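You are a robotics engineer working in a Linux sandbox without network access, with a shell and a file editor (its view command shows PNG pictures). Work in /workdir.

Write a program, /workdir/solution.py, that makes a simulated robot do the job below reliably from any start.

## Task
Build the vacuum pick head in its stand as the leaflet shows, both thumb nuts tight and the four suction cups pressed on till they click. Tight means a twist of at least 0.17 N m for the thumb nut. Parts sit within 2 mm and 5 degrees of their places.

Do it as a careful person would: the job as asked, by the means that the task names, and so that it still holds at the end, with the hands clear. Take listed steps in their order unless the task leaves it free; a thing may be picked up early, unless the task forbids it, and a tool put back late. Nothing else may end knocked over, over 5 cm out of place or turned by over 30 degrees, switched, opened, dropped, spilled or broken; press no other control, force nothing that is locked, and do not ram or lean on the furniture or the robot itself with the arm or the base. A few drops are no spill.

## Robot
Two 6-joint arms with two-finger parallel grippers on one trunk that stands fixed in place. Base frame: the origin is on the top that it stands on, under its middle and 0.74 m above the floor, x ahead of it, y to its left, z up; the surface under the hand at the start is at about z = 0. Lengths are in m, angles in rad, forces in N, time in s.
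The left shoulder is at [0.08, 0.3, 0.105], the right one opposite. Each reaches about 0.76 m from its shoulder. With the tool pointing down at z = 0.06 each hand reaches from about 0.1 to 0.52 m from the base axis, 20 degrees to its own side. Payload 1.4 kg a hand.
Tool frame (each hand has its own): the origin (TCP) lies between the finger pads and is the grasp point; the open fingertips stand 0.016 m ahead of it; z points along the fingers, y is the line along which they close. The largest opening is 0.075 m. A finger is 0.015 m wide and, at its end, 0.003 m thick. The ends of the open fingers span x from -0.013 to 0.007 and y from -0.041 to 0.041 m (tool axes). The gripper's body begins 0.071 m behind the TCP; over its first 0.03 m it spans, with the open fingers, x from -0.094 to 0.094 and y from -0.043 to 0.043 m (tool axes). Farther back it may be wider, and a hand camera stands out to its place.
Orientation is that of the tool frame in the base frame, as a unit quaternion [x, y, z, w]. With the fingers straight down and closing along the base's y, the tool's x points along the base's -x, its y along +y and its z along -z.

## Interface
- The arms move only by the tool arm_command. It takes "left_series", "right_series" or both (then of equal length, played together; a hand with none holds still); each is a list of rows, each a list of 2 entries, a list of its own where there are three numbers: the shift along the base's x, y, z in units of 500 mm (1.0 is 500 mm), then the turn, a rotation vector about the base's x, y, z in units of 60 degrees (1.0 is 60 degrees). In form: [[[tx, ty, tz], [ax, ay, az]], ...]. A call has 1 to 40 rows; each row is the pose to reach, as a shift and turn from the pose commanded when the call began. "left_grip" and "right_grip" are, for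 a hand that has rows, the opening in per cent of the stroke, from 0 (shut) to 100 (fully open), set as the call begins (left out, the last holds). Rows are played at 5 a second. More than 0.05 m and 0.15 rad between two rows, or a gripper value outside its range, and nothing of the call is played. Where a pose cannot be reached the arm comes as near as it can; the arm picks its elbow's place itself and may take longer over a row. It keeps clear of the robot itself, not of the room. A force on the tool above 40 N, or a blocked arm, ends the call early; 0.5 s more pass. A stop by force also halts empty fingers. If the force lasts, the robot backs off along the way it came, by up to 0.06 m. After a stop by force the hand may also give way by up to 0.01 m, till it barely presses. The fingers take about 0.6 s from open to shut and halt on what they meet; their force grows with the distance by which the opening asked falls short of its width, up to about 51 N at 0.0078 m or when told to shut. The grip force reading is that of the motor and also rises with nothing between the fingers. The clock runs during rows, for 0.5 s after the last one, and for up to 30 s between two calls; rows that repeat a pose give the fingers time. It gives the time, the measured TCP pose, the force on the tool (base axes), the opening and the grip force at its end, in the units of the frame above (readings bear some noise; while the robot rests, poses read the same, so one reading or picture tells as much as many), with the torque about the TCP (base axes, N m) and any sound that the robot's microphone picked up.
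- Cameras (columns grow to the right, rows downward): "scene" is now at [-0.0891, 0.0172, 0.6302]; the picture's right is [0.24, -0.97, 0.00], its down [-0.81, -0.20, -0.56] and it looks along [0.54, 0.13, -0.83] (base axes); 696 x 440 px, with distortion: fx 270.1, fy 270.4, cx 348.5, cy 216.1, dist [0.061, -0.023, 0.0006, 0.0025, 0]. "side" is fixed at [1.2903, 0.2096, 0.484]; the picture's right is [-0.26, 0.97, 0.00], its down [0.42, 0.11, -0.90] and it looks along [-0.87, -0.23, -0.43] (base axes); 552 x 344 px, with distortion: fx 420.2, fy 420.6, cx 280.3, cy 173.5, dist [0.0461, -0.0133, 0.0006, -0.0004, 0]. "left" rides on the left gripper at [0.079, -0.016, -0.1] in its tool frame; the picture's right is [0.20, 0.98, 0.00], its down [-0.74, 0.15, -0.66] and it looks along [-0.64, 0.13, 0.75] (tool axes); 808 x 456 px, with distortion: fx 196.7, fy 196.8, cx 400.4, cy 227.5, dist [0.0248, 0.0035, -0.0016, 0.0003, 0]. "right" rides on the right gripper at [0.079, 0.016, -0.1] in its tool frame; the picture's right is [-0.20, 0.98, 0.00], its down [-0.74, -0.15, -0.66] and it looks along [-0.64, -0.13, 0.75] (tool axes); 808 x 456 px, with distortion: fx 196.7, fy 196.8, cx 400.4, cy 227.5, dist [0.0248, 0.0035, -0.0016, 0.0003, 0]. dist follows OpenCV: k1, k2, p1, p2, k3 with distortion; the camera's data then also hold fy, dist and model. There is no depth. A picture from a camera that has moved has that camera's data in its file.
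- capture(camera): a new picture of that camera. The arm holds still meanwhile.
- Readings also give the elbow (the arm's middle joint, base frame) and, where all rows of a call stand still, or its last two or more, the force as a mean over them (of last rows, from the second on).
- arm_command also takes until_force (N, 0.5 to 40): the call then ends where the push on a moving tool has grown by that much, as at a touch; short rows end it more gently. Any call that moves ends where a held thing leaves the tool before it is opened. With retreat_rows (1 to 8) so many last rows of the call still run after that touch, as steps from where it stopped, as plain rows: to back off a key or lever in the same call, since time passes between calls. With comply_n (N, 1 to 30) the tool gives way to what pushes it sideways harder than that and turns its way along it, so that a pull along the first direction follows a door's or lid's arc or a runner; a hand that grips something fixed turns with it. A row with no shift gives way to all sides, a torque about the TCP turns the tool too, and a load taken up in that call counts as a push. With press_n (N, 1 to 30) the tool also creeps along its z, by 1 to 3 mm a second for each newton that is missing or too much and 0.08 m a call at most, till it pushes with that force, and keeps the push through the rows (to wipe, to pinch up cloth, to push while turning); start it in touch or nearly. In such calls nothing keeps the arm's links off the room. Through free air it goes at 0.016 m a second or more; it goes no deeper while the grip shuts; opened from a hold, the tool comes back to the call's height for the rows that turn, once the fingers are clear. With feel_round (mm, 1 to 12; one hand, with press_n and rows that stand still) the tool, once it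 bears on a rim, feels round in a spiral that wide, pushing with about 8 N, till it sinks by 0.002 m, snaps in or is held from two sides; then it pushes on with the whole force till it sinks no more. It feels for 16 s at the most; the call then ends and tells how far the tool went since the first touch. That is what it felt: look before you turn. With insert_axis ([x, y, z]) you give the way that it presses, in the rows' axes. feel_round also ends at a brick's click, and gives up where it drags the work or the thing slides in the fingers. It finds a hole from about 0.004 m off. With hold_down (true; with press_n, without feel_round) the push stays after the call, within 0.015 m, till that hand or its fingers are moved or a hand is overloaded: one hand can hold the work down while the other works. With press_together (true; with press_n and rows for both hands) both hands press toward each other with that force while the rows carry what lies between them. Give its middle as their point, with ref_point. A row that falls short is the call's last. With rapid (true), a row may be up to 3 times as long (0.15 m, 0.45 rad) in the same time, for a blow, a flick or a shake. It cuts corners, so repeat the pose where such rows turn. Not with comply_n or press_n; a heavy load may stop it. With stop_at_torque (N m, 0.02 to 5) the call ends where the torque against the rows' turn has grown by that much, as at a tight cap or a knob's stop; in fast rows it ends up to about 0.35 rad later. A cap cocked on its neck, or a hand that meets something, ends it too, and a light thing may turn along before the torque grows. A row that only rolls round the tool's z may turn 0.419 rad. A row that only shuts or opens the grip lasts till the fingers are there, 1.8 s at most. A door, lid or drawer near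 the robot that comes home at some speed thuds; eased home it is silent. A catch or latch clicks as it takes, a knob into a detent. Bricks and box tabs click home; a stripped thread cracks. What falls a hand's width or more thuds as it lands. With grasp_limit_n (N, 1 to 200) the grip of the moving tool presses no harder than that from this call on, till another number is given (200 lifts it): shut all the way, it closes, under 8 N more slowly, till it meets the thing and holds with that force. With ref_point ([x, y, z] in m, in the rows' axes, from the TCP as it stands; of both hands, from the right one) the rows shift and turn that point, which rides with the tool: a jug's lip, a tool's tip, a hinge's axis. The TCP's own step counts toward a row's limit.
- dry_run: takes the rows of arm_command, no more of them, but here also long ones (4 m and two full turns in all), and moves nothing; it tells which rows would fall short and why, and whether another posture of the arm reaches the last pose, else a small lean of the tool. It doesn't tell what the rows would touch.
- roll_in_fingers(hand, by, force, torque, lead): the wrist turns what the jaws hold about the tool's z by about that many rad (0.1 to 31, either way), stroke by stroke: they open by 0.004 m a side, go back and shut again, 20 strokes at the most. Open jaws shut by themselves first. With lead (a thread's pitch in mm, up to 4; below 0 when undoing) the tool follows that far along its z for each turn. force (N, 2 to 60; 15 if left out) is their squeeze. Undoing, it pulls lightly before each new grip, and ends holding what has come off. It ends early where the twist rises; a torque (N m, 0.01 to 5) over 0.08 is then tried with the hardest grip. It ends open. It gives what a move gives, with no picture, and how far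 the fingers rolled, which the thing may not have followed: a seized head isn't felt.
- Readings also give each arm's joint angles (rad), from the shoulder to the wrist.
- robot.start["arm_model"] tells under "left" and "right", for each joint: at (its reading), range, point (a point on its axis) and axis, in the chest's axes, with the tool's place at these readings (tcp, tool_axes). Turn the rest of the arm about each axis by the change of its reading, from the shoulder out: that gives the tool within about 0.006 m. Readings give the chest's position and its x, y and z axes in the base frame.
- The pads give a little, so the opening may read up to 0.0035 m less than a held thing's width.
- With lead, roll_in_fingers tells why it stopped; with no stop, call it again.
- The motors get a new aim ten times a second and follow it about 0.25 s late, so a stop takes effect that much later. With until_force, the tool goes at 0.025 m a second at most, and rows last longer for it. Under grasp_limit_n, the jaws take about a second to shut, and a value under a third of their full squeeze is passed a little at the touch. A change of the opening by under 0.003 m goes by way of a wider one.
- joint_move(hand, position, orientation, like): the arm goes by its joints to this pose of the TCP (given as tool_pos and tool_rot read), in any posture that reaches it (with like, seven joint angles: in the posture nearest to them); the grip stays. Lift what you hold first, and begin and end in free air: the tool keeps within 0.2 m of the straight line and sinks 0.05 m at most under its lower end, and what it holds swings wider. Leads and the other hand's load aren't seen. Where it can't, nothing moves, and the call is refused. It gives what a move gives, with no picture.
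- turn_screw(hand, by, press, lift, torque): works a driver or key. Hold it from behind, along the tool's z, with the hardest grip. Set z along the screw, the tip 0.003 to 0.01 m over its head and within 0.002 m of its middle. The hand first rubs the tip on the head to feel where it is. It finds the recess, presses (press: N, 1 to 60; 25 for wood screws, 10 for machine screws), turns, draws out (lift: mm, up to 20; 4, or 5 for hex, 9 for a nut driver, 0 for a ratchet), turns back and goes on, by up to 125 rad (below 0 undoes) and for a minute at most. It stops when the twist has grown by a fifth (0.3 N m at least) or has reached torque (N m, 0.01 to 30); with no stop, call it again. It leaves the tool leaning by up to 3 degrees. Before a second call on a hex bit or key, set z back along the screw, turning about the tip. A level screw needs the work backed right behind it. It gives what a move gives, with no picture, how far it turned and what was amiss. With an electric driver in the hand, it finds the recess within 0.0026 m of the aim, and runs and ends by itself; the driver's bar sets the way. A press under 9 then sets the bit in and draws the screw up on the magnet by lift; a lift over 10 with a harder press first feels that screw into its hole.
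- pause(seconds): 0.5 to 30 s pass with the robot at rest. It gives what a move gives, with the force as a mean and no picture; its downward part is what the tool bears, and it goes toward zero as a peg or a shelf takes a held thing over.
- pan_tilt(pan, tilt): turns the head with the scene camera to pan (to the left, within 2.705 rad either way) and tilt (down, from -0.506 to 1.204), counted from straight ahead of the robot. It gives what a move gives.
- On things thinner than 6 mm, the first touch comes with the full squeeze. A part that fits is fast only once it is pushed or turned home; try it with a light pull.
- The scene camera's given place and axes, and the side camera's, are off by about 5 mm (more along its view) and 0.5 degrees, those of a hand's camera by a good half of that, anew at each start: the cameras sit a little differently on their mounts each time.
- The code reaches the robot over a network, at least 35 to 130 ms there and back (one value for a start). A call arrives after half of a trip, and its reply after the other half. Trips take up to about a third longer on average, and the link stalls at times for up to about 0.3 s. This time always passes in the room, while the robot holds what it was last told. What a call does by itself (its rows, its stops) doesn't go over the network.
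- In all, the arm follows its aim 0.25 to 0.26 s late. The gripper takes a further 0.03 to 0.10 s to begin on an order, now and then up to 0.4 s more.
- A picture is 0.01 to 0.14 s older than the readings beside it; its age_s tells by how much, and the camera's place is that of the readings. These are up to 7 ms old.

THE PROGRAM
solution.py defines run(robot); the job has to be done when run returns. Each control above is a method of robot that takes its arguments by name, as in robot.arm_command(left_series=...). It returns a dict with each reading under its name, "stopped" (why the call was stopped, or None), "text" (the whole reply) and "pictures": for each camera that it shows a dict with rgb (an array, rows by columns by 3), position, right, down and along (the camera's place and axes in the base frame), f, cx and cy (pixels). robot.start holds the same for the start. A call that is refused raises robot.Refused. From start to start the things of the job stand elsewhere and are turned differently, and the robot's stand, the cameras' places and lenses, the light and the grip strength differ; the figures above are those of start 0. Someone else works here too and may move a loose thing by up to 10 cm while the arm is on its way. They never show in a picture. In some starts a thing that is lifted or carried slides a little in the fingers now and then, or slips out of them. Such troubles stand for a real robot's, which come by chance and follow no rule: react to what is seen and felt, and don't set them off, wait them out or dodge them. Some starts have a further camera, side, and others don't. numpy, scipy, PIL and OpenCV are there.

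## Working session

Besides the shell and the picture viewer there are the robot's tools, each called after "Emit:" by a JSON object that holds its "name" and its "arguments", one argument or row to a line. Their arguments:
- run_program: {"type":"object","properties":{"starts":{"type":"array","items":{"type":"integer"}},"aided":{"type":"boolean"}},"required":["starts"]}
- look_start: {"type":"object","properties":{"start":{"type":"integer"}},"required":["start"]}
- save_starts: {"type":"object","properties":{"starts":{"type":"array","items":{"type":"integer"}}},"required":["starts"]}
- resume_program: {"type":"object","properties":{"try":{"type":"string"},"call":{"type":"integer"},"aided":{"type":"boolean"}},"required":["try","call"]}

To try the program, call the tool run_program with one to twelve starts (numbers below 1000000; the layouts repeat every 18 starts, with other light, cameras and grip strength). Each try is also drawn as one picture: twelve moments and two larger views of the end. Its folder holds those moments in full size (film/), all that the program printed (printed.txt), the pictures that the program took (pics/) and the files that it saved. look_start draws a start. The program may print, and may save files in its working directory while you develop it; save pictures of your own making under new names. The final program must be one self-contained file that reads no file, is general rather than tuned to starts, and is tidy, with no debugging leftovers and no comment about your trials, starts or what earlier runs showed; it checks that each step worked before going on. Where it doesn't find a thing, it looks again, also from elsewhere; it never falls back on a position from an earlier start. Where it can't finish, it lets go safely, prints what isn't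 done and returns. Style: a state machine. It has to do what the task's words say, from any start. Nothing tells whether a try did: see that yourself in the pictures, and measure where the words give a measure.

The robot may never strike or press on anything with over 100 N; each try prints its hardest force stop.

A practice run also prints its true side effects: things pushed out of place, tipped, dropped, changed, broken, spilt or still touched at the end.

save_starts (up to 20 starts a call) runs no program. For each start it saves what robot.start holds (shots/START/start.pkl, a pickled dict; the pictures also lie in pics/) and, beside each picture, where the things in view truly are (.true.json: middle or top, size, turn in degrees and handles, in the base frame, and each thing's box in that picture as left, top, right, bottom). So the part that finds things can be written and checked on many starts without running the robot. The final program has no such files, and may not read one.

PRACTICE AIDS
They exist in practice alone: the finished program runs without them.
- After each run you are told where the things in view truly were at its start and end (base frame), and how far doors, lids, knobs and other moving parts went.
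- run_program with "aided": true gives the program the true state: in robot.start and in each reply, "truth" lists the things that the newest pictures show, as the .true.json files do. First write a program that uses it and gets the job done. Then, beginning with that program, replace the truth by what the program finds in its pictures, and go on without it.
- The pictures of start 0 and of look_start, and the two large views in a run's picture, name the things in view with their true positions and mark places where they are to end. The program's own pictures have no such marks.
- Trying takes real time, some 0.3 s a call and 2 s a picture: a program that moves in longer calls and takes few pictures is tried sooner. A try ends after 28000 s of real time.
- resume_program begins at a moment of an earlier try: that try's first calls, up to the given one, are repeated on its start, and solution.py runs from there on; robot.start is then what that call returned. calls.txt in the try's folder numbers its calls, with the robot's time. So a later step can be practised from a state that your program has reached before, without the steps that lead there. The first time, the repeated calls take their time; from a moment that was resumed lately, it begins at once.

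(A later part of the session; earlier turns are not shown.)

```bash
cd /workdir/dev && cat p_world.py p_hand.py
```

```text
# ---------------------------------------------------------------- what is believed about the world

SIZE_SPREAD, SIZE_KEEP = 0.02, 0.9          # of how much larger than it is a small part looks


def spread_of(shift, turn, height=None, tilt=None):
    """Standard deviations of a pose's six errors, from millimetres and degrees."""
    height, tilt = shift if height is None else height, turn if tilt is None else tilt
    return np.array([shift * MM, shift * MM, height * MM, tilt * DEG, tilt * DEG, turn * DEG])


class Belief:
    """Mean and covariance of all the small errors: those of the arms, the cameras and the things' places."""

    def __init__(self):
        self.x, self.cov = np.zeros(0), np.zeros((0, 0))

    def add(self, spread):
        slot = len(self.x) + np.arange(len(spread))
        self.x, self.cov = np.pad(self.x, (0, len(spread))), np.pad(self.cov, (0, len(spread)))
        self.loosen(slot, spread)
        return slot

    def loosen(self, slot, spread):
        self.cov[slot, slot] += np.square(spread)

    def tie(self, slot, source, slopes):
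        """Adds to these errors what is still unknown of the source's errors, by the given slopes."""
        self.cov[slot, :] += slopes @ self.cov[source, :]
        self.cov[:, slot] += self.cov[:, source] @ slopes.T

    def fade(self, slot, keep, spread):
        """Keeps only this share of what is known of these errors, whose usual size is the spread."""
        self.x[slot] *= keep
        self.cov[slot, :] *= keep
        self.cov[:, slot] *= keep
        self.loosen(slot, np.sqrt(1 - keep ** 2) * np.asarray(spread))


class Thing:
    """A thing that stands on the table (no parent), lies on another thing or is held by a hand."""

    def __init__(self, belief, kind, parent, local, spread):
        self.belief, self.kind, self.slot = belief, kind, belief.add(np.zeros(6))
        self.put(parent, local, spread)

    @property
    def shape(self):
        return SHAPES[self.kind]

    def put(self, parent, local, spread):
        self.parent, self.local = parent, local
        self.belief.fade(self.slot, 0, spread)

    def pose_on_parent(self, x=None):
        return self.local @ small_pose((self.belief.x if x is None else x)[self.slot])

    def pose(self, x=None):
        local = self.pose_on_parent(x)
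        return local if self.parent is None else self.parent.pose(x) @ local

    def doubt(self, amount, sideways=0.3):
        """Allows for the thing having shifted by about so many millimetres, in the ways that are open to it.

        In the fingers it slides up or down, and sideways only by the given share of that."""
        if isinstance(self.parent, Hand):
            pads = inverse(self.pose_on_parent()) @ pose(p=(2 * MM, 0, 6 * MM))
            ways = np.block([[pads[:3, :3], np.cross(pads[:3, 3], pads[:3, :3].T).T], [np.zeros((3, 3)), pads[:3, :3]]])
            ways = ways * amount * np.r_[np.array([sideways, 0.2, sideways]) * MM, np.array([0.4, PIVOTS[self.kind], 0.4]) * DEG]
            self.belief.cov[np.ix_(self.slot, self.slot)] += ways @ ways.T
            self.belief.loosen(self.slot[2:3], [amount * MM * np.sqrt(1 - sideways ** 2)])
        else:
            self.belief.loosen(self.slot, amount * spread_of(1, 0.5 * (self.kind not in ROUND), 0, 0))

    def doubt_widely(self, amount):
        """The same for what it lies on, and for a long part also on its rest."""
        self.root().doubt(amount, 0.4)
        if isinstance(self.parent, Thing) and self.parent.kind.endswith("rest"):
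            self.doubt(amount / 2)

    def root(self):
        return self.parent.root() if isinstance(self.parent, Thing) else self

    def balls(self):
        """Balls that fill the thing, in its own frame."""
        balls = [(x, y, z, r) for x, y, z0, z1, r in self.shape.cylinders for z in np.linspace(min(z0 + r, z1), max(z1 - r, z0), 3)]
        for lo, hi in self.shape.boxes:
            r = min(hi - lo) / 2
            balls += [(x, y, lo[2] + r, r) for x in np.linspace(lo[0] + r, hi[0] - r, 12) for y in (lo[1] + r, hi[1] - r)]
        return np.array(balls)


class World:
    """The things and the hands, and what the pictures tell about their places."""

    def __init__(self, robot):
        self.robot, self.belief, self.things = robot, Belief(), []
        self.reply, self.heard = robot.start, ""
        self.head_slot = self.belief.add(spread_of(5, 0.5, 8))
        self.size_slots = {kind: self.belief.add([SIZE_SPREAD])[0] for kind in ROUND}
        self.hands = {side: Hand(self, side) for side in SIDE}

    def all(self, kind):
        return [thing for thing in self.things if thing.kind == kind]

    def one(self, kind):
        return next(iter(self.all(kind)), None)

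    def add(self, kind, parent, local, spread):
        self.things.append(Thing(self.belief, kind, parent, local, spread))
        return self.things[-1]

    def loads(self, thing):
        return [load for load in self.things if load.parent is thing]

    def other(self, hand):
        return self.hands["left" if hand.side == "right" else "right"]

    def call(self, name, **arguments):
        self.reply = getattr(self.robot, name)(**arguments)
        self.heard += str(self.reply.get("heard") or "")
        for hand in self.hands.values():
            hand.read(self.reply)
        return self.reply

    def view(self, camera):
        return View(self.robot.capture(camera=camera)["pictures"][camera])

    def hide_robot(self, view, camera, but=None):
        balls = [MAST_BALLS]
        for hand in self.hands.values():
            balls += arm_balls(hand.side, hand.q, hand.width)[:1 if hand is but else 3]
        view.hide_balls(moved_balls(inverse(camera), np.vstack(balls)))

    def hand_view(self, hand):
        view = self.view(hand.side)
        hand.read_camera(view)
        self.hide_robot(view, hand.camera(), but=hand)
        return view

    def overview(self, hand=None):
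        """A new picture of the table, by the head's camera or a hand's."""
        if hand is None:
            view = self.view("scene")
            self.hide_robot(view, view.told)
            return Overview(view, lambda x: view.told @ small_pose(x[self.head_slot]), self.head_slot, self.belief.x)
        view = self.hand_view(hand)
        view.hide_balls(moved_balls(inverse(hand.mount()), gripper_balls(hand.side, hand.width)))
        return Overview(view, lambda x: hand.pose(x) @ hand.mount(x), hand.slots, self.belief.x)

    def look(self, hand, *things, doubt=4, hanging=False):
        """Takes a picture with the hand's camera, corrects the belief by it and says whether it shows the first thing.

        Where the outline of one of the things is found only in part, it is sought farther off too;
        a part that hangs in the fingers also farther down, if the camera sees it from the side."""
        view, belief = self.hand_view(hand), self.belief
        belief.fade(list(self.size_slots.values()), SIZE_KEEP, SIZE_SPREAD)
        before = prior = belief.x, belief.cov
        sight = Sight(self, hand, view)
        for thing in things if doubt else ():
            held, plain, start, support = thing.parent is hand, sight, prior, sight.support(thing)
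            slides = [0] if support < (0.62 if held and thing.kind in ROUND else 0.8) else []
            if held and hanging and support < 0.72 and tilt_of(hand.camera()) < 145 * DEG:
                slides += range(4, LONGEST_SLIDE[thing.kind] + 1, 4)
            for slide in slides:
                belief.x, belief.cov = start[0].copy(), start[1].copy()
                belief.x[thing.slot[:3]] -= slide * MM * thing.pose()[2, :3]
                thing.doubt_widely(1.2 if slide else doubt)
                other = Sight(self, hand, view)
                if other.beats(plain, thing) and other.support(thing) > max(sight.support(thing), 0.68 * (slide > 0)):
                    sight, prior = other, (belief.x, belief.cov)
            belief.x, belief.cov = prior
        self.sight = sight  # dev
        shown = sight.support(things[0]) > (0.58 if things[0].kind != "stem" else 0.45 if things[0].parent is hand else 0.5)
        belief.x, belief.cov = (sight.fit.x, sight.fit.cov) if shown and sight.fit.support()[0] > 0.45 else before
        return shown

    def solids(self, but=()):
        """The things that stand still, for working out clearances."""
        return [(thing.shape, inverse(thing.pose()), SIZES.get(thing.kind, 0.15))
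                for thing in self.things if thing not in but and not isinstance(thing.parent, Hand)]


class Sight:
    """One picture of a hand's camera, fitted to the things near it."""

    def __init__(self, world, hand, view):
        self.view = view  # dev
        belief, eye = world.belief, hand.camera()[:3, 3]
        things = self.things = [t for t in world.things if norm(t.pose()[:3, 3] - eye) < 0.5 and t.parent is not world.other(hand)]
        shapes = [thing.shape for thing in self.things] + [gripper_shape(hand.width)]
        used = [k for k, thing in enumerate(self.things) if thing.kind != "leaflet"]
        groups = [world.things.index(thing.root()) for thing in self.things] + [-1]
        slots = [hand.slots, list(world.size_slots.values())]
        for thing in self.things:
            while isinstance(thing, Thing):
                slots.append(thing.slot)
                thing = thing.parent

        def poses_of(x):
            tool = inverse(hand.mount(x))
            known = {hand: tool, None: tool @ inverse(hand.pose(x))}

            def seen(thing):
                if thing not in known:
                    known[thing] = seen(thing.parent) @ thing.pose_on_parent(x)
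                return known[thing]
            sizes = [x[world.size_slots[thing.kind]] if thing.kind in ROUND else 0 for thing in things]
            return [shifted(seen(thing), -size * seen(thing)[:3, 3]) for thing, size in zip(things, sizes)] + [tool]

        self.fit = Fit(view, shapes, poses_of, belief.x, belief.cov, used, groups, np.unique(np.concatenate(slots)))

    def found(self, thing):
        """The share of this thing's outline that was found, and how many points that is."""
        return self.fit.support([k for k, other in enumerate(self.things) if other is thing])

    def support(self, thing):
        return self.found(thing)[0]

    def beats(self, other, thing):
        """Whether clearly more of this thing was found than in the other fit, and no less of the whole."""
        (share, count), (other_share, other_count) = self.found(thing), other.found(thing)
        return share > other_share + 0.12 and count > 1.1 * other_count and self.fit.support()[0] > other.fit.support()[0] - 0.03
# ---------------------------------------------------------------- moving a hand

OFFSET_SPREAD = np.array([0.012, 0.012, 0.012, 0.03, 0.035, 0.06])      # of the motors' zeros
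WANDER_SPREAD = np.array([0.0015, 0.0013, 0.0013, 0.004, 0.0025, 0.0025])   # of what changes with the posture
BACKLASH = np.array([0.002, 0, 0, 0, 0.002, 0.0025])
STIFFNESS = np.array([80.0, 80, 80, 10, 10, 10])
FRICTION = np.array([0.0048, 0.0055, 0.003, 0.0085, 0.0117, 0.0107])    # as the lag that overcomes it
LOADED_FRICTION = np.array([0.0017, 0.0017, 0.0018, 0.007, 0.007, 0.007])     # the same, for each N m
SCATTER = np.array([0.002, 0.003, 0.0045, 0.0035, 0.002, 0.002])        # of where a joint comes to rest
WIDEST_LEAD = 0.07          # an arm that rests much farther than this from its aim counts as blocked
JOINT_SETS = [np.flatnonzero(bits) for bits in np.mgrid[(slice(2),) * 6].reshape(6, -1).T[1:]]


class Trouble(Exception):
    """A step that didn't work."""


class Lag:
    """What has been learnt of each soft joint's bias and friction, beyond their usual values."""

    def __init__(self):
        self.state = np.zeros((6, 2))
        self.cov = np.tile(np.diag([0.003, 0.002]) ** 2, (6, 1, 1))

    def fade(self, keep):
        self.state *= keep
        self.cov = keep ** 2 * self.cov + (1 - keep ** 2) * Lag().cov

    def learn(self, joint, direction, miss):
        row, cov = np.array([1, direction]), self.cov[joint]
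        gain = cov @ row / (row @ cov @ row + SCATTER[joint] ** 2)
        self.state[joint] = np.clip(self.state[joint] + gain * np.clip(miss, -0.012, 0.012), (-0.02, -0.006), (0.02, 0.008))
        self.cov[joint] = cov - np.outer(gain, row @ cov)


class Hand:
    """One arm: where it truly is, and moves that make up for its soft joints."""

    def __init__(self, world, side):
        self.world, self.side, belief = world, side, world.belief
        self.foot_slot = belief.add(spread_of(3, 0.1, 2, 0.9))
        self.offset_slot, self.wander_slot = belief.add(OFFSET_SPREAD), belief.add(WANDER_SPREAD)
        self.mount_slot = belief.add(spread_of(2.3, 0.25))
        self.slots = np.r_[self.foot_slot, self.offset_slot, self.wander_slot, self.mount_slot]
        self.nominal_mount = camera_mount(side)
        self.q, self.slack = np.delete(world.reply[side + "_joint angles"], 2), np.zeros(6)
        self.aim, self.aim_known, self.lag = self.q.copy(), False, Lag()
        self.held, self.weight, self.bound_for, self.shunned = None, 0.0, None, []
        self.read(world.reply)

    # Where it is.

    def read(self, reply):
        self.width = reply[self.side + "_width"]
        self.force, self.moment = np.array(reply[self.side + "_contact_force"]), np.array(reply[self.side + "_moment"])  # dev
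        q = np.delete(reply[self.side + "_joint angles"], 2)
        J = jacobian(self.side, q)[:3]
        miss = reply[self.side + "_tool_pos"] - forward(self.side, q)[:3, 3]
        self.set_joints(q + J.T @ np.linalg.solve(J @ J.T + 0.01 * np.eye(3), miss))

    def read_camera(self, view):
        q = joints_for(self.side, view.told @ inverse(self.nominal_mount), -0.1)
        if q is not None and np.abs(q - self.q).max() < 0.05:
            self.set_joints(q)

    def set_joints(self, q):
        step, belief = np.abs(q - self.q).max(), self.world.belief
        self.slack = np.clip(self.slack - (q - self.q), -BACKLASH, BACKLASH)
        belief.fade(self.wander_slot, np.exp(-step / 0.1), WANDER_SPREAD)
        belief.loosen(self.offset_slot, 0.3 * WANDER_SPREAD * np.sqrt(step))
        self.lag.fade(np.exp(-step / 6 - norm((forward(self.side, q) - forward(self.side, self.q))[:3, 3]) / 0.6))
        self.q = q

    def errors(self, x):
        x = self.world.belief.x if x is None else x
        base = pose(p=base_of(self.side))
        return base @ small_pose(x[self.foot_slot]) @ inverse(base), x[self.offset_slot] + x[self.wander_slot]

    def pose(self, x=None):
        foot, offsets = self.errors(x)
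        return foot @ forward(self.side, self.q + self.slack + offsets)

    def pose_at(self, q):
        foot, offsets = self.errors(None)
        return foot @ forward(self.side, q + offsets)

    def joints_to(self, T, margin=0.02):
        """The readings at which the tool truly has this pose, or None."""
        foot, offsets = self.errors(None)
        q = joints_for(self.side, inverse(foot) @ T, margin - 0.1)
        if q is None or (q - offsets < LOW + margin).any() or (q - offsets > HIGH - margin).any() or q[2] < 0.3 + 2 * margin:
            return None
        return q - offsets

    def mount(self, x=None):
        return self.nominal_mount @ small_pose((self.world.belief.x if x is None else x)[self.mount_slot])

    def camera(self):
        return self.pose() @ self.mount()

    def load(self):
        """Balls that fill what the hand holds, in the tool's frame."""
        return None if self.held is None else moved_balls(self.held.pose_on_parent(), self.held.balls())

    def calibrate(self, view):
        """Finds how the camera sits on the gripper from the outline of the open fingers."""
        belief = self.world.belief
        fit = Fit(view, [gripper_shape(self.width)], lambda x: [inverse(self.mount(x))], belief.x, belief.cov,
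                  active=self.mount_slot)
        if fit.support()[0] > 0.7:
            belief.x, belief.cov = fit.x, fit.cov
        return fit.support()[0] > 0.7

    def slopes(self, point, q=None):
        """How a point of the tool shifts, and the tool turns, with each joint."""
        q = (self.q if q is None else q) + self.errors(None)[1]
        J, lever = jacobian(self.side, q), forward(self.side, q)[:3, :3] @ point
        return np.vstack([J[:3] + np.cross(J[3:].T, lever).T, J[3:]])

    def distrust(self, q):
        """A cost for postures like those in which the present step has failed."""
        return sum(5 * np.exp(-(norm(q - other) / 0.45) ** 2) for other in self.shunned)

    def miss(self, T, points):
        """How far these points of the tool are from where they would be at pose T."""
        return apply(self.pose(), points) - apply(T, points)

    # How it moves.

    def leads(self, q, effort=None):
        """How far each aim must lead its joint to bear the load and give an effort, and to overcome friction."""
        torques = np.zeros(6) if effort is None else effort.copy()
        if self.weight:
            torques += self.weight * self.slopes(self.held.pose_on_parent()[:3, 3], q)[2]
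        friction = FRICTION + LOADED_FRICTION * np.abs(torques + own_torques(self.side, q))
        return torques / STIFFNESS + self.lag.state[:, 0], friction + self.lag.state[:, 1]

    def take_command(self):
        """Makes the pose that the arm is commanded to known exactly."""
        T = forward(self.side, self.aim)
        with suppress(self.world.robot.Refused):
            self.world.call("joint_move", hand=self.side, position=T[:3, 3].tolist(),
                            orientation=Rotation.from_matrix(T[:3, :3]).as_quat().tolist(), like=np.insert(self.aim, 2, 0).tolist())
            self.aim_known = True

    def rows(self, aims):
        start = forward(self.side, self.aim)
        steps = [difference(forward(self.side, aim), start) for aim in aims]
        return [[(s[:3] / 0.5).tolist(), (s[3:] / (60 * DEG)).tolist()] for s in steps]

    def send(self, aims, width=None, **options):
        """Plays these aims of the joints as rows; says whether to their end, and not to the torque asked for or a little short."""
        fine, last = [], self.aim
        for aim in aims:
            aim = np.clip(aim, LOW + 0.005, HIGH - 0.005)
            aim[2] = max(aim[2], 0.27)
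            step = difference(forward(self.side, aim), forward(self.side, last))
            count = int(max(norm(step[:3]) / 0.042, norm(step[3:]) / 0.14)) + 1
            fine += list(np.linspace(last, aim, count + 1)[1:])
            last = aim
        if width is not None:
            options[self.side + "_grip"] = float(np.clip(100 * width / STROKE, 0, 100))
        for first in range(0, len(fine), 40):
            options[self.side + "_series"] = self.rows(fine[first:first + 40])
            reply = self.world.call("arm_command", **options)
            self.aim = fine[first:first + 40][-1]
            if reply["stopped"] or "out of reach" in reply["text"]:
                short = norm(difference(forward(self.side, fine[-1]), forward(self.side, self.q))[:3])
                self.aim, self.aim_known = self.q + self.leads(self.q)[0], False
                if "torque grew" in reply["text"]:
                    return False
                if reply["stopped"] or short > 0.01 or "stop_at_torque" in options:
                    raise Trouble(reply["stopped"] or "the arm can't get there")
                self.take_command()
                return False
        return True

    def follow(self, path, hold=2, learn=True, effort=None, **options):
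        """Leads the joints along a path of readings, each aim ahead of its joint by the friction."""
        last, aims = self.q + self.slack, []
        bias, friction = self.leads(self.q, effort)
        direction = np.clip((self.aim - self.q - bias) / friction, -0.8, 0.8)
        travel, slack = np.zeros(6), self.slack
        for q in path:
            step = q - last
            direction = np.clip(direction + step / 0.0005, -1, 1)
            travel = np.where(step * travel >= 0, travel + step, step)
            slack = np.clip(slack - step, -BACKLASH, BACKLASH)
            bias, friction = self.leads(q, effort)
            aims.append(q - slack + bias + friction * direction)
            last = q
        rests = aims[-1:] * hold
        if norm(difference(forward(self.side, aims[-1]), forward(self.side, last))[:3]) > WIDEST_LEAD:
            rests = [aims[-1], aims[-1] - 1.3 * friction * direction * (direction * bias > 0)]
        if not self.send(aims + rests, **options):
            return False
        for j in np.flatnonzero(np.abs(travel) > 0.0015) if learn else ():
            side = np.sign(travel[j])
            miss = aims[-1][j] - self.q[j] - bias[j] - friction[j] * side
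            if (self.q[j] - last[j] + travel[j]) * side > 0.005 + BACKLASH[j] or miss * side > 0:
                self.lag.learn(j, side, miss)
        return True

    def readings(self, poses):
        path = [self.joints_to(T, 0.0) for T in poses]
        if any(q is None for q in path):
            raise Trouble("a pose is out of reach")
        return path

    def line(self, T, speed=0.04):
        """Readings along the straight way to a true pose."""
        start = self.pose()
        way = difference(T, start)
        shares = np.linspace(0, 1, int(max(norm(way[:3]) / (0.2 * speed), norm(way[3:]) / 0.1)) + 2)[1:]
        return self.readings(pose(rot_of(t * way[3:]) @ start[:3, :3], start[:3, 3] + t * way[:3]) for t in shares)

    def move(self, T, speed=0.04, **options):
        return self.follow(self.line(T, speed), **options)

    def rise(self, height):
        """Goes straight up by this height; where the tool can't keep its lean on the way, the lean gives."""
        try:
            path = self.line(shifted(self.pose(), height * UP))
        except Trouble:
            step = np.linalg.pinv(self.slopes(np.zeros(3))[:3]) @ (height * UP)
            path = list(np.linspace(self.q, self.q + step, 7)[1:])
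        self.follow(path)

    def nudge(self, T, points, height=0.4, lever=0.04, **options):
        """A short move towards pose T by just those joints that bring these points of the tool nearest to their places.

        An error in height counts by the given share, and one in angle as if at the lever's end."""
        weights = np.tile([1, 1, height], len(points)) / np.sqrt(len(points))
        slopes = [self.slopes(point) for point in points]
        A = np.vstack([weights[:, None] * np.vstack([J[:3] for J in slopes]), lever * slopes[0][3:]])
        wanted = np.r_[-weights * self.miss(T, points).ravel(), lever * difference(T, self.pose())[3:]]
        scatter, options_left = ((A * SCATTER) ** 2).sum(0), []
        for joints in JOINT_SETS:
            step = np.zeros(6)
            step[joints] = np.linalg.solve(A[:, joints].T @ A[:, joints] + 0.0003 * np.eye(len(joints)), A[:, joints].T @ wanted)
            options_left.append((norm(A @ step - wanted) ** 2 + 0.6 * scatter[joints].sum(), step))
        step = min(options_left, key=lambda option: option[0])[1]
        shares = np.linspace(0, 1, min(int(np.abs(step).max() / 0.006), 3) + 2)[1:]
        return self.follow([self.q + self.slack + share * step for share in shares], hold=1, **options)

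    def off(self, T, points, height=0.4):
        return np.linalg.norm(self.miss(T, points) * (1, 1, height), axis=1).max()

    def settle(self, T, points, tolerance, tries=5, height=0.4):
        """Moves in free air till these points of the tool are within the tolerance of their places at pose T."""
        for _ in range(tries):
            if self.off(T, points, height) < tolerance:
                return True
            self.nudge(T, points, height)
        return self.off(T, points, height) < tolerance

    def relax(self):
        """Takes away whatever effort the arm makes."""
        self.follow([self.q + self.slack], hold=0, learn=False)

    def grip(self, width, force=200, rows=2):
        self.send([self.aim] * rows, width, grasp_limit_n=force)
```

```bash
cd /workdir/dev && sed -n 255,335p p_job.py
```

```text
        hand, part, grasp = self.hand, self.part, self.carry.grasp
        self.pinch(grasp.width, GRIP[part.kind])
        self.world.look(hand, part, doubt=0)
        if part.root().kind != "stand":
            self.source = Seat(part.parent, part.pose_on_parent())
        self.attach()
        clear = part.pose()[2, 3] + LIFT[part.kind]
        hand.move(grasp.above(hand.pose(), LIFT[part.kind], True))
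        part.doubt(0.5)
        self.hoist(clear, 4)
        return "bring"

    def hoist(self, height, doubt):
        """Raises the hand till the part is seen to hang at this height."""
        for seen in (False, True):
            short = height - self.part.pose()[2, 3]
            if short > 0.008:
                self.hand.rise(short)
            if short > 0.008 or not seen:
                self.see(self.part, doubt=doubt, hanging=True)

    def attach(self):
        """The part now goes with the hand; the pads have drawn it to their middle and, lying flat, squared it."""
        hand, part, grasp = self.hand, self.part, self.carry.grasp
        local = inverse(hand.pose()) @ part.pose()
        across = np.array([0, 1.0, 0]) - local[1, 2] * local[:3, 2] if part.kind in ROUND else local[:3, 1] * np.sign(local[1, 1])
        R = rot_of(np.cross(across / norm(across), (0, 1, 0)) * grasp.square) @ local[:3, :3]
        part.put(hand, pose(R, apply(local, grasp.at) * (1, 0, 1) - R @ grasp.at), spread_of(1.5, 4) * (not grasp.square))
        part.doubt(1, 1.0)
        hand.held, hand.weight, self.hold = part, WEIGHTS[part.kind], Hold(grasp, part)

    # Putting it in its seat.

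    def goal(self, height=0.0):
        """The tool's pose that has the held part so high over its seat."""
        return shifted(self.hold.tool(self.seat.pose(), self.heading), self.spot + height * UP)

    def points(self):
        return apply(self.part.pose_on_parent(), np.array(LEADING[self.part.kind]) * MM)

    def heights(self):
        return self.hand.miss(self.goal(), self.points())[:, 2]

    def way_to(self, seat):
        """The cost of bringing the held part to this seat, the seat turned as suits that best, and the tool's heading there."""
        poses = [seat.pose()] if self.part.kind in ROUND else [seat.pose(), seat.turned().pose()]
        cost, best, heading = Station(self.hand, self.part, poses, False).best(self.hold)
        return cost, seat if best is poses[0] else seat.turned(), heading

    def bring(self):
        hand, part = self.hand, self.part
        cost, seat, self.heading = self.way_to(self.seat)
        if cost == np.inf:
            raise Trouble(f"the {part.kind} can't be brought to its seat as it is held")
        self.seat, self.spot = seat, np.zeros(3)
        if seat.final and part.kind not in ROUND:
            self.peek()
        travel(hand, hand.joints_to(self.goal(HOVER[part.kind])))
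        part.doubt(0.5)
        if seat.final and seat.parent.kind == "bar":
            seat.parent.doubt(0.4)
        self.see(part, *[seat.parent.root()] if seat.parent else (), hanging=True)
        hand.settle(self.goal(HOVER[part.kind] - 0.004), self.points(), 0.006, 2)
        hand.move(self.goal(ENTRY[part.kind] * MM + 0.007))
        self.see(part, hanging=True)
        return "insert"

    def peek(self):
        """Looks at the stand from beside the seat, since from right above it a long part hides most of it."""
        hand, above = self.hand, self.goal(HOVER[self.part.kind] + 0.012)
        room, load = Room(hand), hand.load()
        tools = [turned_about(shifted(above, side * aside * above[:3, 1]), self.seat.pose()[:3, 3], turn)
                 for side, (aside, turn) in product((-1, 1), ((0.045, 0), (0.02, 0.4), (0.02, -0.4)))]
        postures = [q for q in (hand.joints_to(tool, 0.04) for tool in tools) if q is not None and room.gaps(q, hand.width, load).min() > 0.012]
        if postures:
            travel(hand, min(postures, key=lambda q: strain_of(q) + room.risk(q, hand.width) + hand.distrust(q)))
            self.part.doubt(0.5)
            self.see(self.part, self.seat.parent.root(), hanging=True)

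    def next_spot(self, tries):
        """Where to try, off the seat's seen place: the likeliest spot after tries that have borne on its rim at these readings.
```

```bash
cd /workdir/dev && cat p_grasp.py p_things.py
```

```text
# ---------------------------------------------------------------- ways to hold the parts

SPARE_OPENING, NUT_OPENINGS, STROKE_ANGLE = 0.012, (0.034, 0.041), 170 * DEG
LEAST_COST, SHIFT_COST, RELAY_COST = 0.55, 2.5, 1.0     # of being anywhere, of shifting a part on its rest and of setting it down
SLIDE = 30                                  # millimetres that a long part can be drawn along its rest
PITCHES = np.r_[-25:51:5, 53:69:3] * DEG
LIFT = {"bar": 0.04, "plate": 0.03, "stem": 0.036, "cup": 0.025, "nut": 0.025}      # how far a part is raised from its place
HOVER = {"bar": 0.042, "plate": 0.058, "stem": 0.042, "cup": 0.028, "nut": 0.025}     # how high it arrives over its seat


class Grasp:
    """A way to hold a part: where the fingertips pinch it (mm), and how the tool leans and turns on it.

    The pads lie flat on the part unless they are rolled, to pinch it across its diagonal; skewed, they only straddle it."""

    def __init__(self, at, width, pitch, yaw=None, roll=0.0, skew=0.0, slant=0.0, cost=0.0):
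        self.at, self.width, self.pitch, self.yaw, self.slant = np.array(at) * MM, width * MM, pitch, yaw, slant
        self.lean, self.square, self.cost = rot_z(skew) @ rot_x(roll) @ tool_axes(0, pitch), not (roll or skew), cost
        self.tip = np.array([1.5 + 5 * np.sin(pitch), 0, 14]) * MM

    def tool(self, part_pose, heading=None):
        """The tool's pose on the part; on a round part it has the heading, in the base frame, that is given."""
        R = rot_z(heading - yaw_of(part_pose) if self.yaw is None else self.yaw) @ self.lean
        return part_pose @ pose(R, self.at - R @ self.tip)

    def above(self, tool, height, taking=False):
        """The tool's pose so high over the given one; a part that stands in no hole is approached and lifted along a slant."""
        return shifted(tool, height * (UP - self.slant * taking * tool[:3, 2] * (1, 1, 0)))


class Hold(Grasp):
    """A grasp with the part as it truly sits in the fingers."""

    def __init__(self, grasp, part):
        self.__dict__.update(grasp.__dict__, part=part)

    def tool(self, part_pose, heading=None):
        back = inverse(self.part.pose_on_parent())
        turn = 0.0 if heading is None else heading - heading_of(part_pose @ back)
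        return part_pose @ pose(rot_z(turn)) @ back


def side_pinch(kind, x, depth, pitch, yaw, roll=0.0, skew=0.0, cost=0.0):
    """A pinch of the bar or the plate, with the fingertips so deep past its middle line."""
    width, height = (36, BAR_HEIGHT) if kind == "bar" else (30, PLATE_HEIGHT)
    at = np.array([x, 0, height / 2]) - depth * (rot_z(yaw) @ rot_x(roll))[:, 2]
    across = (width * np.cos(roll) + height * abs(np.sin(roll))) / np.cos(skew) + 5 * abs(np.tan(skew))
    return Grasp(at, across, pitch, yaw, roll, skew, 0.4, cost + abs(pitch - 10 * DEG) + abs(x) / 60)


@lru_cache(None)
def grasps_for(kind):
    """The ways to hold a part, the surest first; held far from its middle, a long part pivots in the fingers."""
    if kind in ROUND:
        height, width = {"stem": (15, 12), "cup": (8.5, 20), "nut": (6, 24)}[kind]
        grasps = [Grasp((0, 0, height + higher), width, pitch, slant=slant, cost=1.5 * abs(pitch - 10 * DEG) + extra) for pitch in PITCHES
                  for higher, slant, extra in ([(0, 0, 0), (0, 1.5, 0.3), (3, 1.5, 1)] if kind == "nut" else [(0, 0, 0)])]
        return sorted(grasps, key=lambda grasp: grasp.cost)
    if kind == "bar":       # place along it, depth, roll and cost
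        ways = [(x, depth, 0, (x / (34 + depth)) ** 6 + (6 - depth) / 6) for x in (0, 15, 25, 32, 40, 48) for depth in (6, 3, 1)]
        ways += [(x, 7, 31, 2.5) for x in (20, 30)]
    else:
        ways = [(x, 1, 0, (x / 55) ** 4) for x in (0, 20, 32, 44, 55, 66, 82, 92)] + [(x, 4, 15, 2) for x in (0, 25, 50)]
    grasps = [side_pinch(kind, x, depth, pitch, yaw, roll * DEG, cost=cost) for along, depth, lean, cost in ways
              for x, roll, yaw, pitch in product({along, -along}, {lean, -lean}, (0, np.pi), PITCHES)]
    return sorted(grasps, key=lambda grasp: grasp.cost)


def strain_of(q):
    """A cost for a posture near the joints' limits, a straight elbow or a bent wrist."""
    return 0.03 / min((q - LOW).min(), (HIGH - q).min()) + 0.4 / (q[2] - 0.24) ** 2 + 0.1 * abs(q[5]) + 0.2 * abs(q[4] - np.pi / 2)


def headings_at(hand, point, step):
    out = point - base_of(hand.side)
    return np.arctan2(out[1], out[0]) + np.arange(-120, 121, step) * DEG


class Station:
    """A place where a hand takes or leaves a part, with the poses that the part may have there."""

    def __init__(self, hand, part, poses, taking):
        self.hand, self.part, self.poses, self.taking = hand, part, poses, taking
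        self.room, self.lift = Room(hand, but=[part], parked=True), (LIFT if taking else HOVER)[part.kind]

    def options(self, grasp):
        """The postures in reach with this grasp, the most comfortable first."""
        options = []
        for part_pose, heading in product(self.poses, [None] if grasp.yaw is not None else headings_at(self.hand, self.poses[0][:3, 3], 10)):
            tool = grasp.tool(part_pose, heading)
            low = self.hand.joints_to(tool, 0.04)
            high = None if low is None else self.hand.joints_to(grasp.above(tool, self.lift, self.taking), 0.04)
            if high is not None:
                options.append((max(strain_of(low), strain_of(high)) + self.hand.distrust(high), part_pose, heading, tool, low, high))
        return sorted(options, key=lambda option: option[0])

    def best(self, grasp, limit=np.inf):
        """The cost, part pose and heading of the best way to be here with this grasp."""
        best, opening = (np.inf, None, None), grasp.width + SPARE_OPENING
        for cost, part_pose, heading, tool, low, high in self.options(grasp):
            if cost + 0.3 > min(best[0], limit):
                break
            gaps = self.part.shape.gaps(moved_balls(inverse(part_pose) @ tool, gripper_balls(self.hand.side, grasp.width + 0.004)))
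            body = gaps[2 * len(FINGER_BALLS):].min()
            if body < 0.0005 or gaps.min() < -0.001:
                continue
            cost, risk = cost + 2 * np.exp(-body / 0.012), self.room.risk(low, opening)
            if cost + risk < best[0]:
                best = min(best, (cost + max(risk, self.room.risk(high, opening)), part_pose, heading), key=lambda b: b[0])
        return best


class Carry:
    """The best hand and grasp for taking a part, from where it is or from another pose, to one of some poses."""

    def __init__(self, world, part, goals, start=None, limit=np.inf):
        self.part, self.cost = part, limit
        for hand in world.hands.values():
            source = Station(hand, part, [part.pose() if start is None else start], True)
            target = Station(hand, part, goals, False)
            for grasp in grasps_for(part.kind):
                if grasp.cost + 2 * LEAST_COST > self.cost:
                    break
                taking, _, heading = source.best(grasp, self.cost - grasp.cost - LEAST_COST)
                cost = grasp.cost + taking
                cost += target.best(grasp, self.cost - cost)[0] if cost + LEAST_COST < self.cost else np.inf
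                if cost < self.cost:
                    self.cost, self.hand, self.grasp, self.heading = cost, hand, grasp, heading

    def tool(self, height=0.0):
        """The tool's pose for taking the part, or so high over it."""
        return self.grasp.above(self.grasp.tool(self.part.pose(), self.heading), height, True)


class Shift(Carry):
    """The best way to make a long part easy to carry: to turn it on its rest by one end and to draw it nearer."""

    def __init__(self, world, part, goals, limit):
        self.part, self.cost, self.heading, rest = part, limit, None, part.parent.pose()
        near = -np.sign(part.pose()[:3, 0] @ part.pose()[:3, 3])
        places, depth = ((60, 78, 92), 3) if part.kind == "bar" else ((55, 92), 1)
        for turn in np.array([0, -10, 10, -20, 20]) * DEG:
            turned = pose(rot_z(turn)) @ part.local
            drawn = turned @ place(near * SLIDE, 0)
            after = Carry(world, part, goals, rest @ drawn, self.cost).cost + SHIFT_COST + abs(turn)
            for hand in world.hands.values() if after < self.cost else ():
                first, *later = (Station(hand, part, [T], True) for T in (part.pose(), rest @ turned, rest @ drawn))
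                for x, yaw, pitch in product(near * np.array(places), (0, np.pi), PITCHES):
                    pinch = side_pinch(part.kind, x, depth, pitch, yaw)
                    cost = after + 0.2 * sum(station.best(pinch)[0] for station in later)
                    for skew in np.sign(turn) * np.array([0, 12, 24, 36]) * DEG if cost < self.cost else ():
                        grasp = side_pinch(part.kind, x, depth, pitch, yaw, skew=skew)
                        total = cost + abs(skew) + 0.4 * first.best(grasp)[0]
                        if total < self.cost:
                            self.cost, self.hand, self.grasp, self.pinch = total, hand, grasp, pinch
                            self.turned, self.drawn = turned, drawn


def free_spots(world, part):
    """Some poses on the open table for a part that can stand there."""
    spots = np.mgrid[0.16:0.4:0.04, -0.16:0.3:0.04, :1, :1].reshape(4, -1).T
    spots = spots[Room(world.hands["left"], but=[part]).gaps_to_things(spots + (0, 0, 0.05, 0)) > 0.045]
    spots = sorted(spots[:, :2], key=lambda spot: norm(spot - (0.24, 0.5 * part.pose()[1, 3])))
    return [flat_pose(x, y, 0) for x, y in spots[:24:3] if part.kind in STANDING]


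class Relay(Carry):
    """The best way to set a part down on a free spot of the table, from where it is easy to carry on."""

    def __init__(self, world, part, goals, limit):
        self.part, self.cost = part, limit
        for stop in free_spots(world, part):
            after = Carry(world, part, goals, stop, self.cost - RELAY_COST).cost + RELAY_COST
            first = Carry(world, part, [stop], limit=self.cost - after + 2 * LEAST_COST)
            if first.cost + after - 2 * LEAST_COST < self.cost - 0.01:
                self.cost, self.stop = first.cost + after - 2 * LEAST_COST, stop
                self.hand, self.grasp, self.heading = first.hand, first.grasp, first.heading


class Strokes:
    """The best hand, lean and range of headings for turning a nut on its stud."""

    def __init__(self, world, nut, seat):
        self.nut, self.worth = nut, 0.0
        for hand, pitch in product(world.hands.values(), np.r_[0:56:5] * DEG):
            grasp = Grasp((0, 0, min(7 + 6 * pitch, 11.5)), 24, pitch)
            room, run, ease = Room(hand, but=[nut], parked=True), [], np.cos(pitch)
            for heading in headings_at(hand, seat[:3, 3], 5) if STROKE_ANGLE * ease > 1.2 * self.worth else ():
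                q = hand.joints_to(grasp.tool(seat, heading), 0.05)
                cost = np.inf if q is None or q[2] < 0.72 else strain_of(q) + room.risk(q, 0.028, 0.05)
                run = (run + [(heading, cost + hand.distrust(q))])[-round(STROKE_ANGLE / (5 * DEG)) - 1:] if cost < 4 else []
                worth = (run[-1][0] - run[0][0]) * ease / (1 + 0.2 * np.mean([c for _, c in run])) if len(run) > 3 else 0
                if worth > self.worth:
                    self.worth, self.hand, self.grasp, self.first, self.last = worth, hand, grasp, run[-1][0], run[0][0]
                    self.easiest = min(run[3:], key=lambda item: item[1])[0]
        if not self.worth:
            raise Trouble("no hand can turn the nut")
        room = Room(self.hand, but=[nut], parked=True)
        postures = [self.hand.joints_to(self.grasp.tool(seat, heading)) for heading in np.linspace(self.last, self.first, 12)]
        narrow, wide = (np.min([room.gaps(q, width) for q in postures if q is not None], axis=0) for width in NUT_OPENINGS)
        self.opening = NUT_OPENINGS[int((wide > np.minimum(narrow - 0.001, 0.007))[:2].all())]
        self.lift = np.clip(0.016 - narrow[1], 0.003, 0.01)

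    def tool(self, heading, height=0.0):
        return shifted(self.grasp.tool(self.nut.pose(), heading), height * UP)

    def heading(self):
        return self.easiest + wrap(heading_of(self.hand.pose()) - self.easiest)

    def path(self, end, pace=0.125, lead=0.0, lift=0.0):
        """Readings for a swing round the nut to this heading, following a thread of this lead or else lifted on the way."""
        start = self.heading()
        headings = np.linspace(start, end, int(abs(end - start) / pace) + 2)
        tools = [self.tool(h, lift + lead * (h - start) / (2 * np.pi)) for h in headings]
        return self.hand.readings(tools + [self.tool(end, share * lift) for share in (0.6, 0.3, 0)] if lift else tools[1:])

# ---------------------------------------------------------------- the things of the job (millimetres)

HOLES = (-48, -16, 16, 48)          # stem places along the bar
STUDS = (-88, 88)
STORED = (-75, -25, 25, 75)         # places along the stem block and the peg board
POCKET_FLOOR, BAR_HEIGHT = 45, 22
BAR_REST_HEIGHT, PLATE_REST_HEIGHT, BLOCK_HEIGHT, BOARD_HEIGHT = 34, 14, 20, 10
PLATE_HEIGHT, NUT_HEIGHT, CUP_HEIGHT = 8, 16, 22
THREAD_START, THREAD_LEAD = 7.5, 1.25       # a nut's height over the plate when it is put on; its way in one turn
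SPIGOT, FLANGE, STEM_BODY, STEM_TOP = 14, 3, 35, 45


def stand_shape():
    shape = Shape().box((-135, -44.7, 0), (135, 44.7, 7.5), "top foot")
    for k in (-1, 1):
        inner, outer = k * 70.6, k * 111.5
        lo, hi = sorted((inner, outer))
        shape.box((lo, -26.2, 7.5), (hi, 26.2, POCKET_FLOOR), "side foot")
        shape.box((min(k * 105, outer), -26.2, POCKET_FLOOR), (max(k * 105, outer), 26.2, 54), "")
        shape.line((outer, -26.2, 54), (outer, 26.2, 54)).line((inner, -19, POCKET_FLOOR - 0.5), (inner, 19, POCKET_FLOOR - 0.5))
        for side in (-1, 1):
            shape.box((lo, min(side * 20, side * 26.2), POCKET_FLOOR), (hi, max(side * 20, side * 26.2), 54), "")
            shape.line((inner, side * 26.2, 54), (outer, side * 26.2, 54))
    return shape


def bar_shape():
    shape = Shape().box((-103, -18, 0), (103, 18, 21.6)).turned(0, 0, -26, 0, 16.8, rims="foot")
    for x in HOLES:
        shape.ring(x, 0, 21.6, 6.6)
    for x in STUDS:
        shape.turned(x, 0, 21.6, 46.8, 3.8, rims="top")
    return shape


def plate_shape():
    shape = Shape().box((-103, -15, 0), (103, 15, 7.5))
    for x in HOLES + STUDS:
        shape.ring(x, 0, 7.5, 6.5 if x in HOLES else 4.5)
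    return shape


def rest_shape(length, width, inner, height):
    shape = Shape().box((-length, -width, 0), (length, width, 3), "top foot")
    return shape.box((-length, -width, 3), (-inner, width, height), "top side") \
                .box((inner, -width, 3), (length, width, height), "top side")


def stem_shape():
    shape = Shape(2).turned(0, 0, 0, FLANGE + 0.5, 9).turned(0, 0, FLANGE, STEM_BODY, 6, rims="top")
    for height in (-8.0, -10.1):        # the sealing ring
        shape.ring(0, 0, height, 5.1, ((1, 0), (1, 0)))
    return shape.turned(0, 0, STEM_BODY, 42, 3.6, rims="").ring(0, 0, STEM_TOP, 1.6).turned(0, 0, -SPIGOT, 0, 5, rims="foot")


def cup_shape():
    shape = Shape(2).turned(0, 0, 0, 8, 7.3, rims="foot").turned(0, 0, 10.7, 11.7, 9.9, rims="foot")
    return shape.turned(0, 0, 11.7, 21, 9.3, rims="").turned(0, 0, 21, CUP_HEIGHT, 9.7, rims="top")


def nut_shape():
    shape = Shape(2).turned(0, 0, 6.4, NUT_HEIGHT - 0.7, 11.8, rims="foot").turned(0, 0, 0, 6.4, 7.4, rims="foot")
    return shape.ring(0, 0, NUT_HEIGHT - 0.4, 11.6, ((1, 0), (0, 1)), rounded=True).ring(0, 0, NUT_HEIGHT, 4)


def leaflet_shape():
    """A leaning sheet on an easel; its printed side looks along -y."""
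    shape = Shape(8)
    corners = [(-210, -96, 2), (210, -96, 2), (210, 40, 265), (-210, 40, 265)]
    for a, b in zip(corners, corners[1:] + corners[:1]):
        shape.line(a, b, (0, -0.89, 0.46), (0, -0.89, 0.46))
    for k in range(8):
        shape.box((-212, -96 + 17 * k, 0), (212, 100, 33.5 * (k + 1)), "")
    return shape


def gripper_shape(width):
    """The gripper in the tool's frame, with the outline that its own camera sees of the fingers."""
    shape = Shape(2.5).hull([(x, y, z) for x in (-90, 9) for y in (-62, 62) for z in (-60, -100)])
    shape.hull([(x, y, z) for x in (-80, -8) for y in (-36, 36) for z in (-90, -200)])
    tip = [(7, 0, 16), (-3.1, 0, 16), (7, 2, 15.5), (-3.1, 1.5, 15.5), (-15.9, 0, 1.5), (-15.9, 3, 1.5)]
    knee = [(7.4, 0, -13.4), (7.4, 6.8, -13.4), (-29, 0, -13.4), (-29, 4, -13.4)]
    root = [(7.8, 0, -48.2), (7.8, 21.5, -48.2), (8, 0, -66), (8, 24, -66), (-78, 0, -66), (-78, 24, -66)]
    for side in (-1, 1):
        def spread(points):
            return [(x, side * (y + width / MM / 2), z) for x, y, z in points]
        shape.hull(spread(tip + knee)).hull(spread(knee + root))
        for edge in ([(7, 2, 15), (7.4, 6.8, -13.4), (7.8, 21, -48.2)], [(-3.1, -0.2, 16), (-15.9, -0.3, 1.5), (-50, 1.9, -37)],
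                     [(4.7, 0, 16), (5.9, 1.5, 16)]):
            for a, b in zip(spread(edge), spread(edge[1:])):
                shape.line(a, b, (1, 0, 0), (1, 0, 0))
    return shape


SHAPES = {
    "stand": stand_shape(), "bar": bar_shape(), "plate": plate_shape(), "stem": stem_shape(), "cup": cup_shape(),
    "nut": nut_shape(), "leaflet": leaflet_shape(),
    "bar rest": rest_shape(85, 30, 65, BAR_REST_HEIGHT), "plate rest": rest_shape(75, 25, 65, PLATE_REST_HEIGHT),
    "block": Shape().box((-100, -20, 0), (100, 20, BLOCK_HEIGHT - 0.4)),
    "board": Shape().box((-100, -20, 0), (100, 20, BOARD_HEIGHT - 0.4)),
}


def place(x, z):
    return pose(p=(x * MM, 0, z * MM))


# What lies on each thing at the start, and where.
LOADS = {
    "stand": [], "leaflet": [], "nut": [],
    "bar rest": [("bar", place(0, BAR_REST_HEIGHT))],
    "plate rest": [("plate", place(0, PLATE_REST_HEIGHT))],
    "block": [("stem", place(x, BLOCK_HEIGHT)) for x in STORED],
    "board": [("cup", place(x, BOARD_HEIGHT)) for x in STORED],
}

SIZES = {"leaflet": 0.35, "stem": 0.045, "cup": 0.025, "nut": 0.02}             # metres from a thing's origin
ROUND, STANDING = ("stem", "cup", "nut"), ("cup", "nut")
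PIVOTS = {"bar": 2, "plate": 2, "stem": 2, "cup": 0.6, "nut": 0.4}              # degrees for a millimetre's slip in the fingers
LONGEST_SLIDE = {"bar": 12, "plate": 8, "stem": 28, "cup": 12, "nut": 8}         # millimetres, before a part leaves the fingers
WEIGHTS = {"bar": 4.4, "plate": 1.0, "stem": 0.3, "cup": 0.0, "nut": 0.3}      # newtons
```

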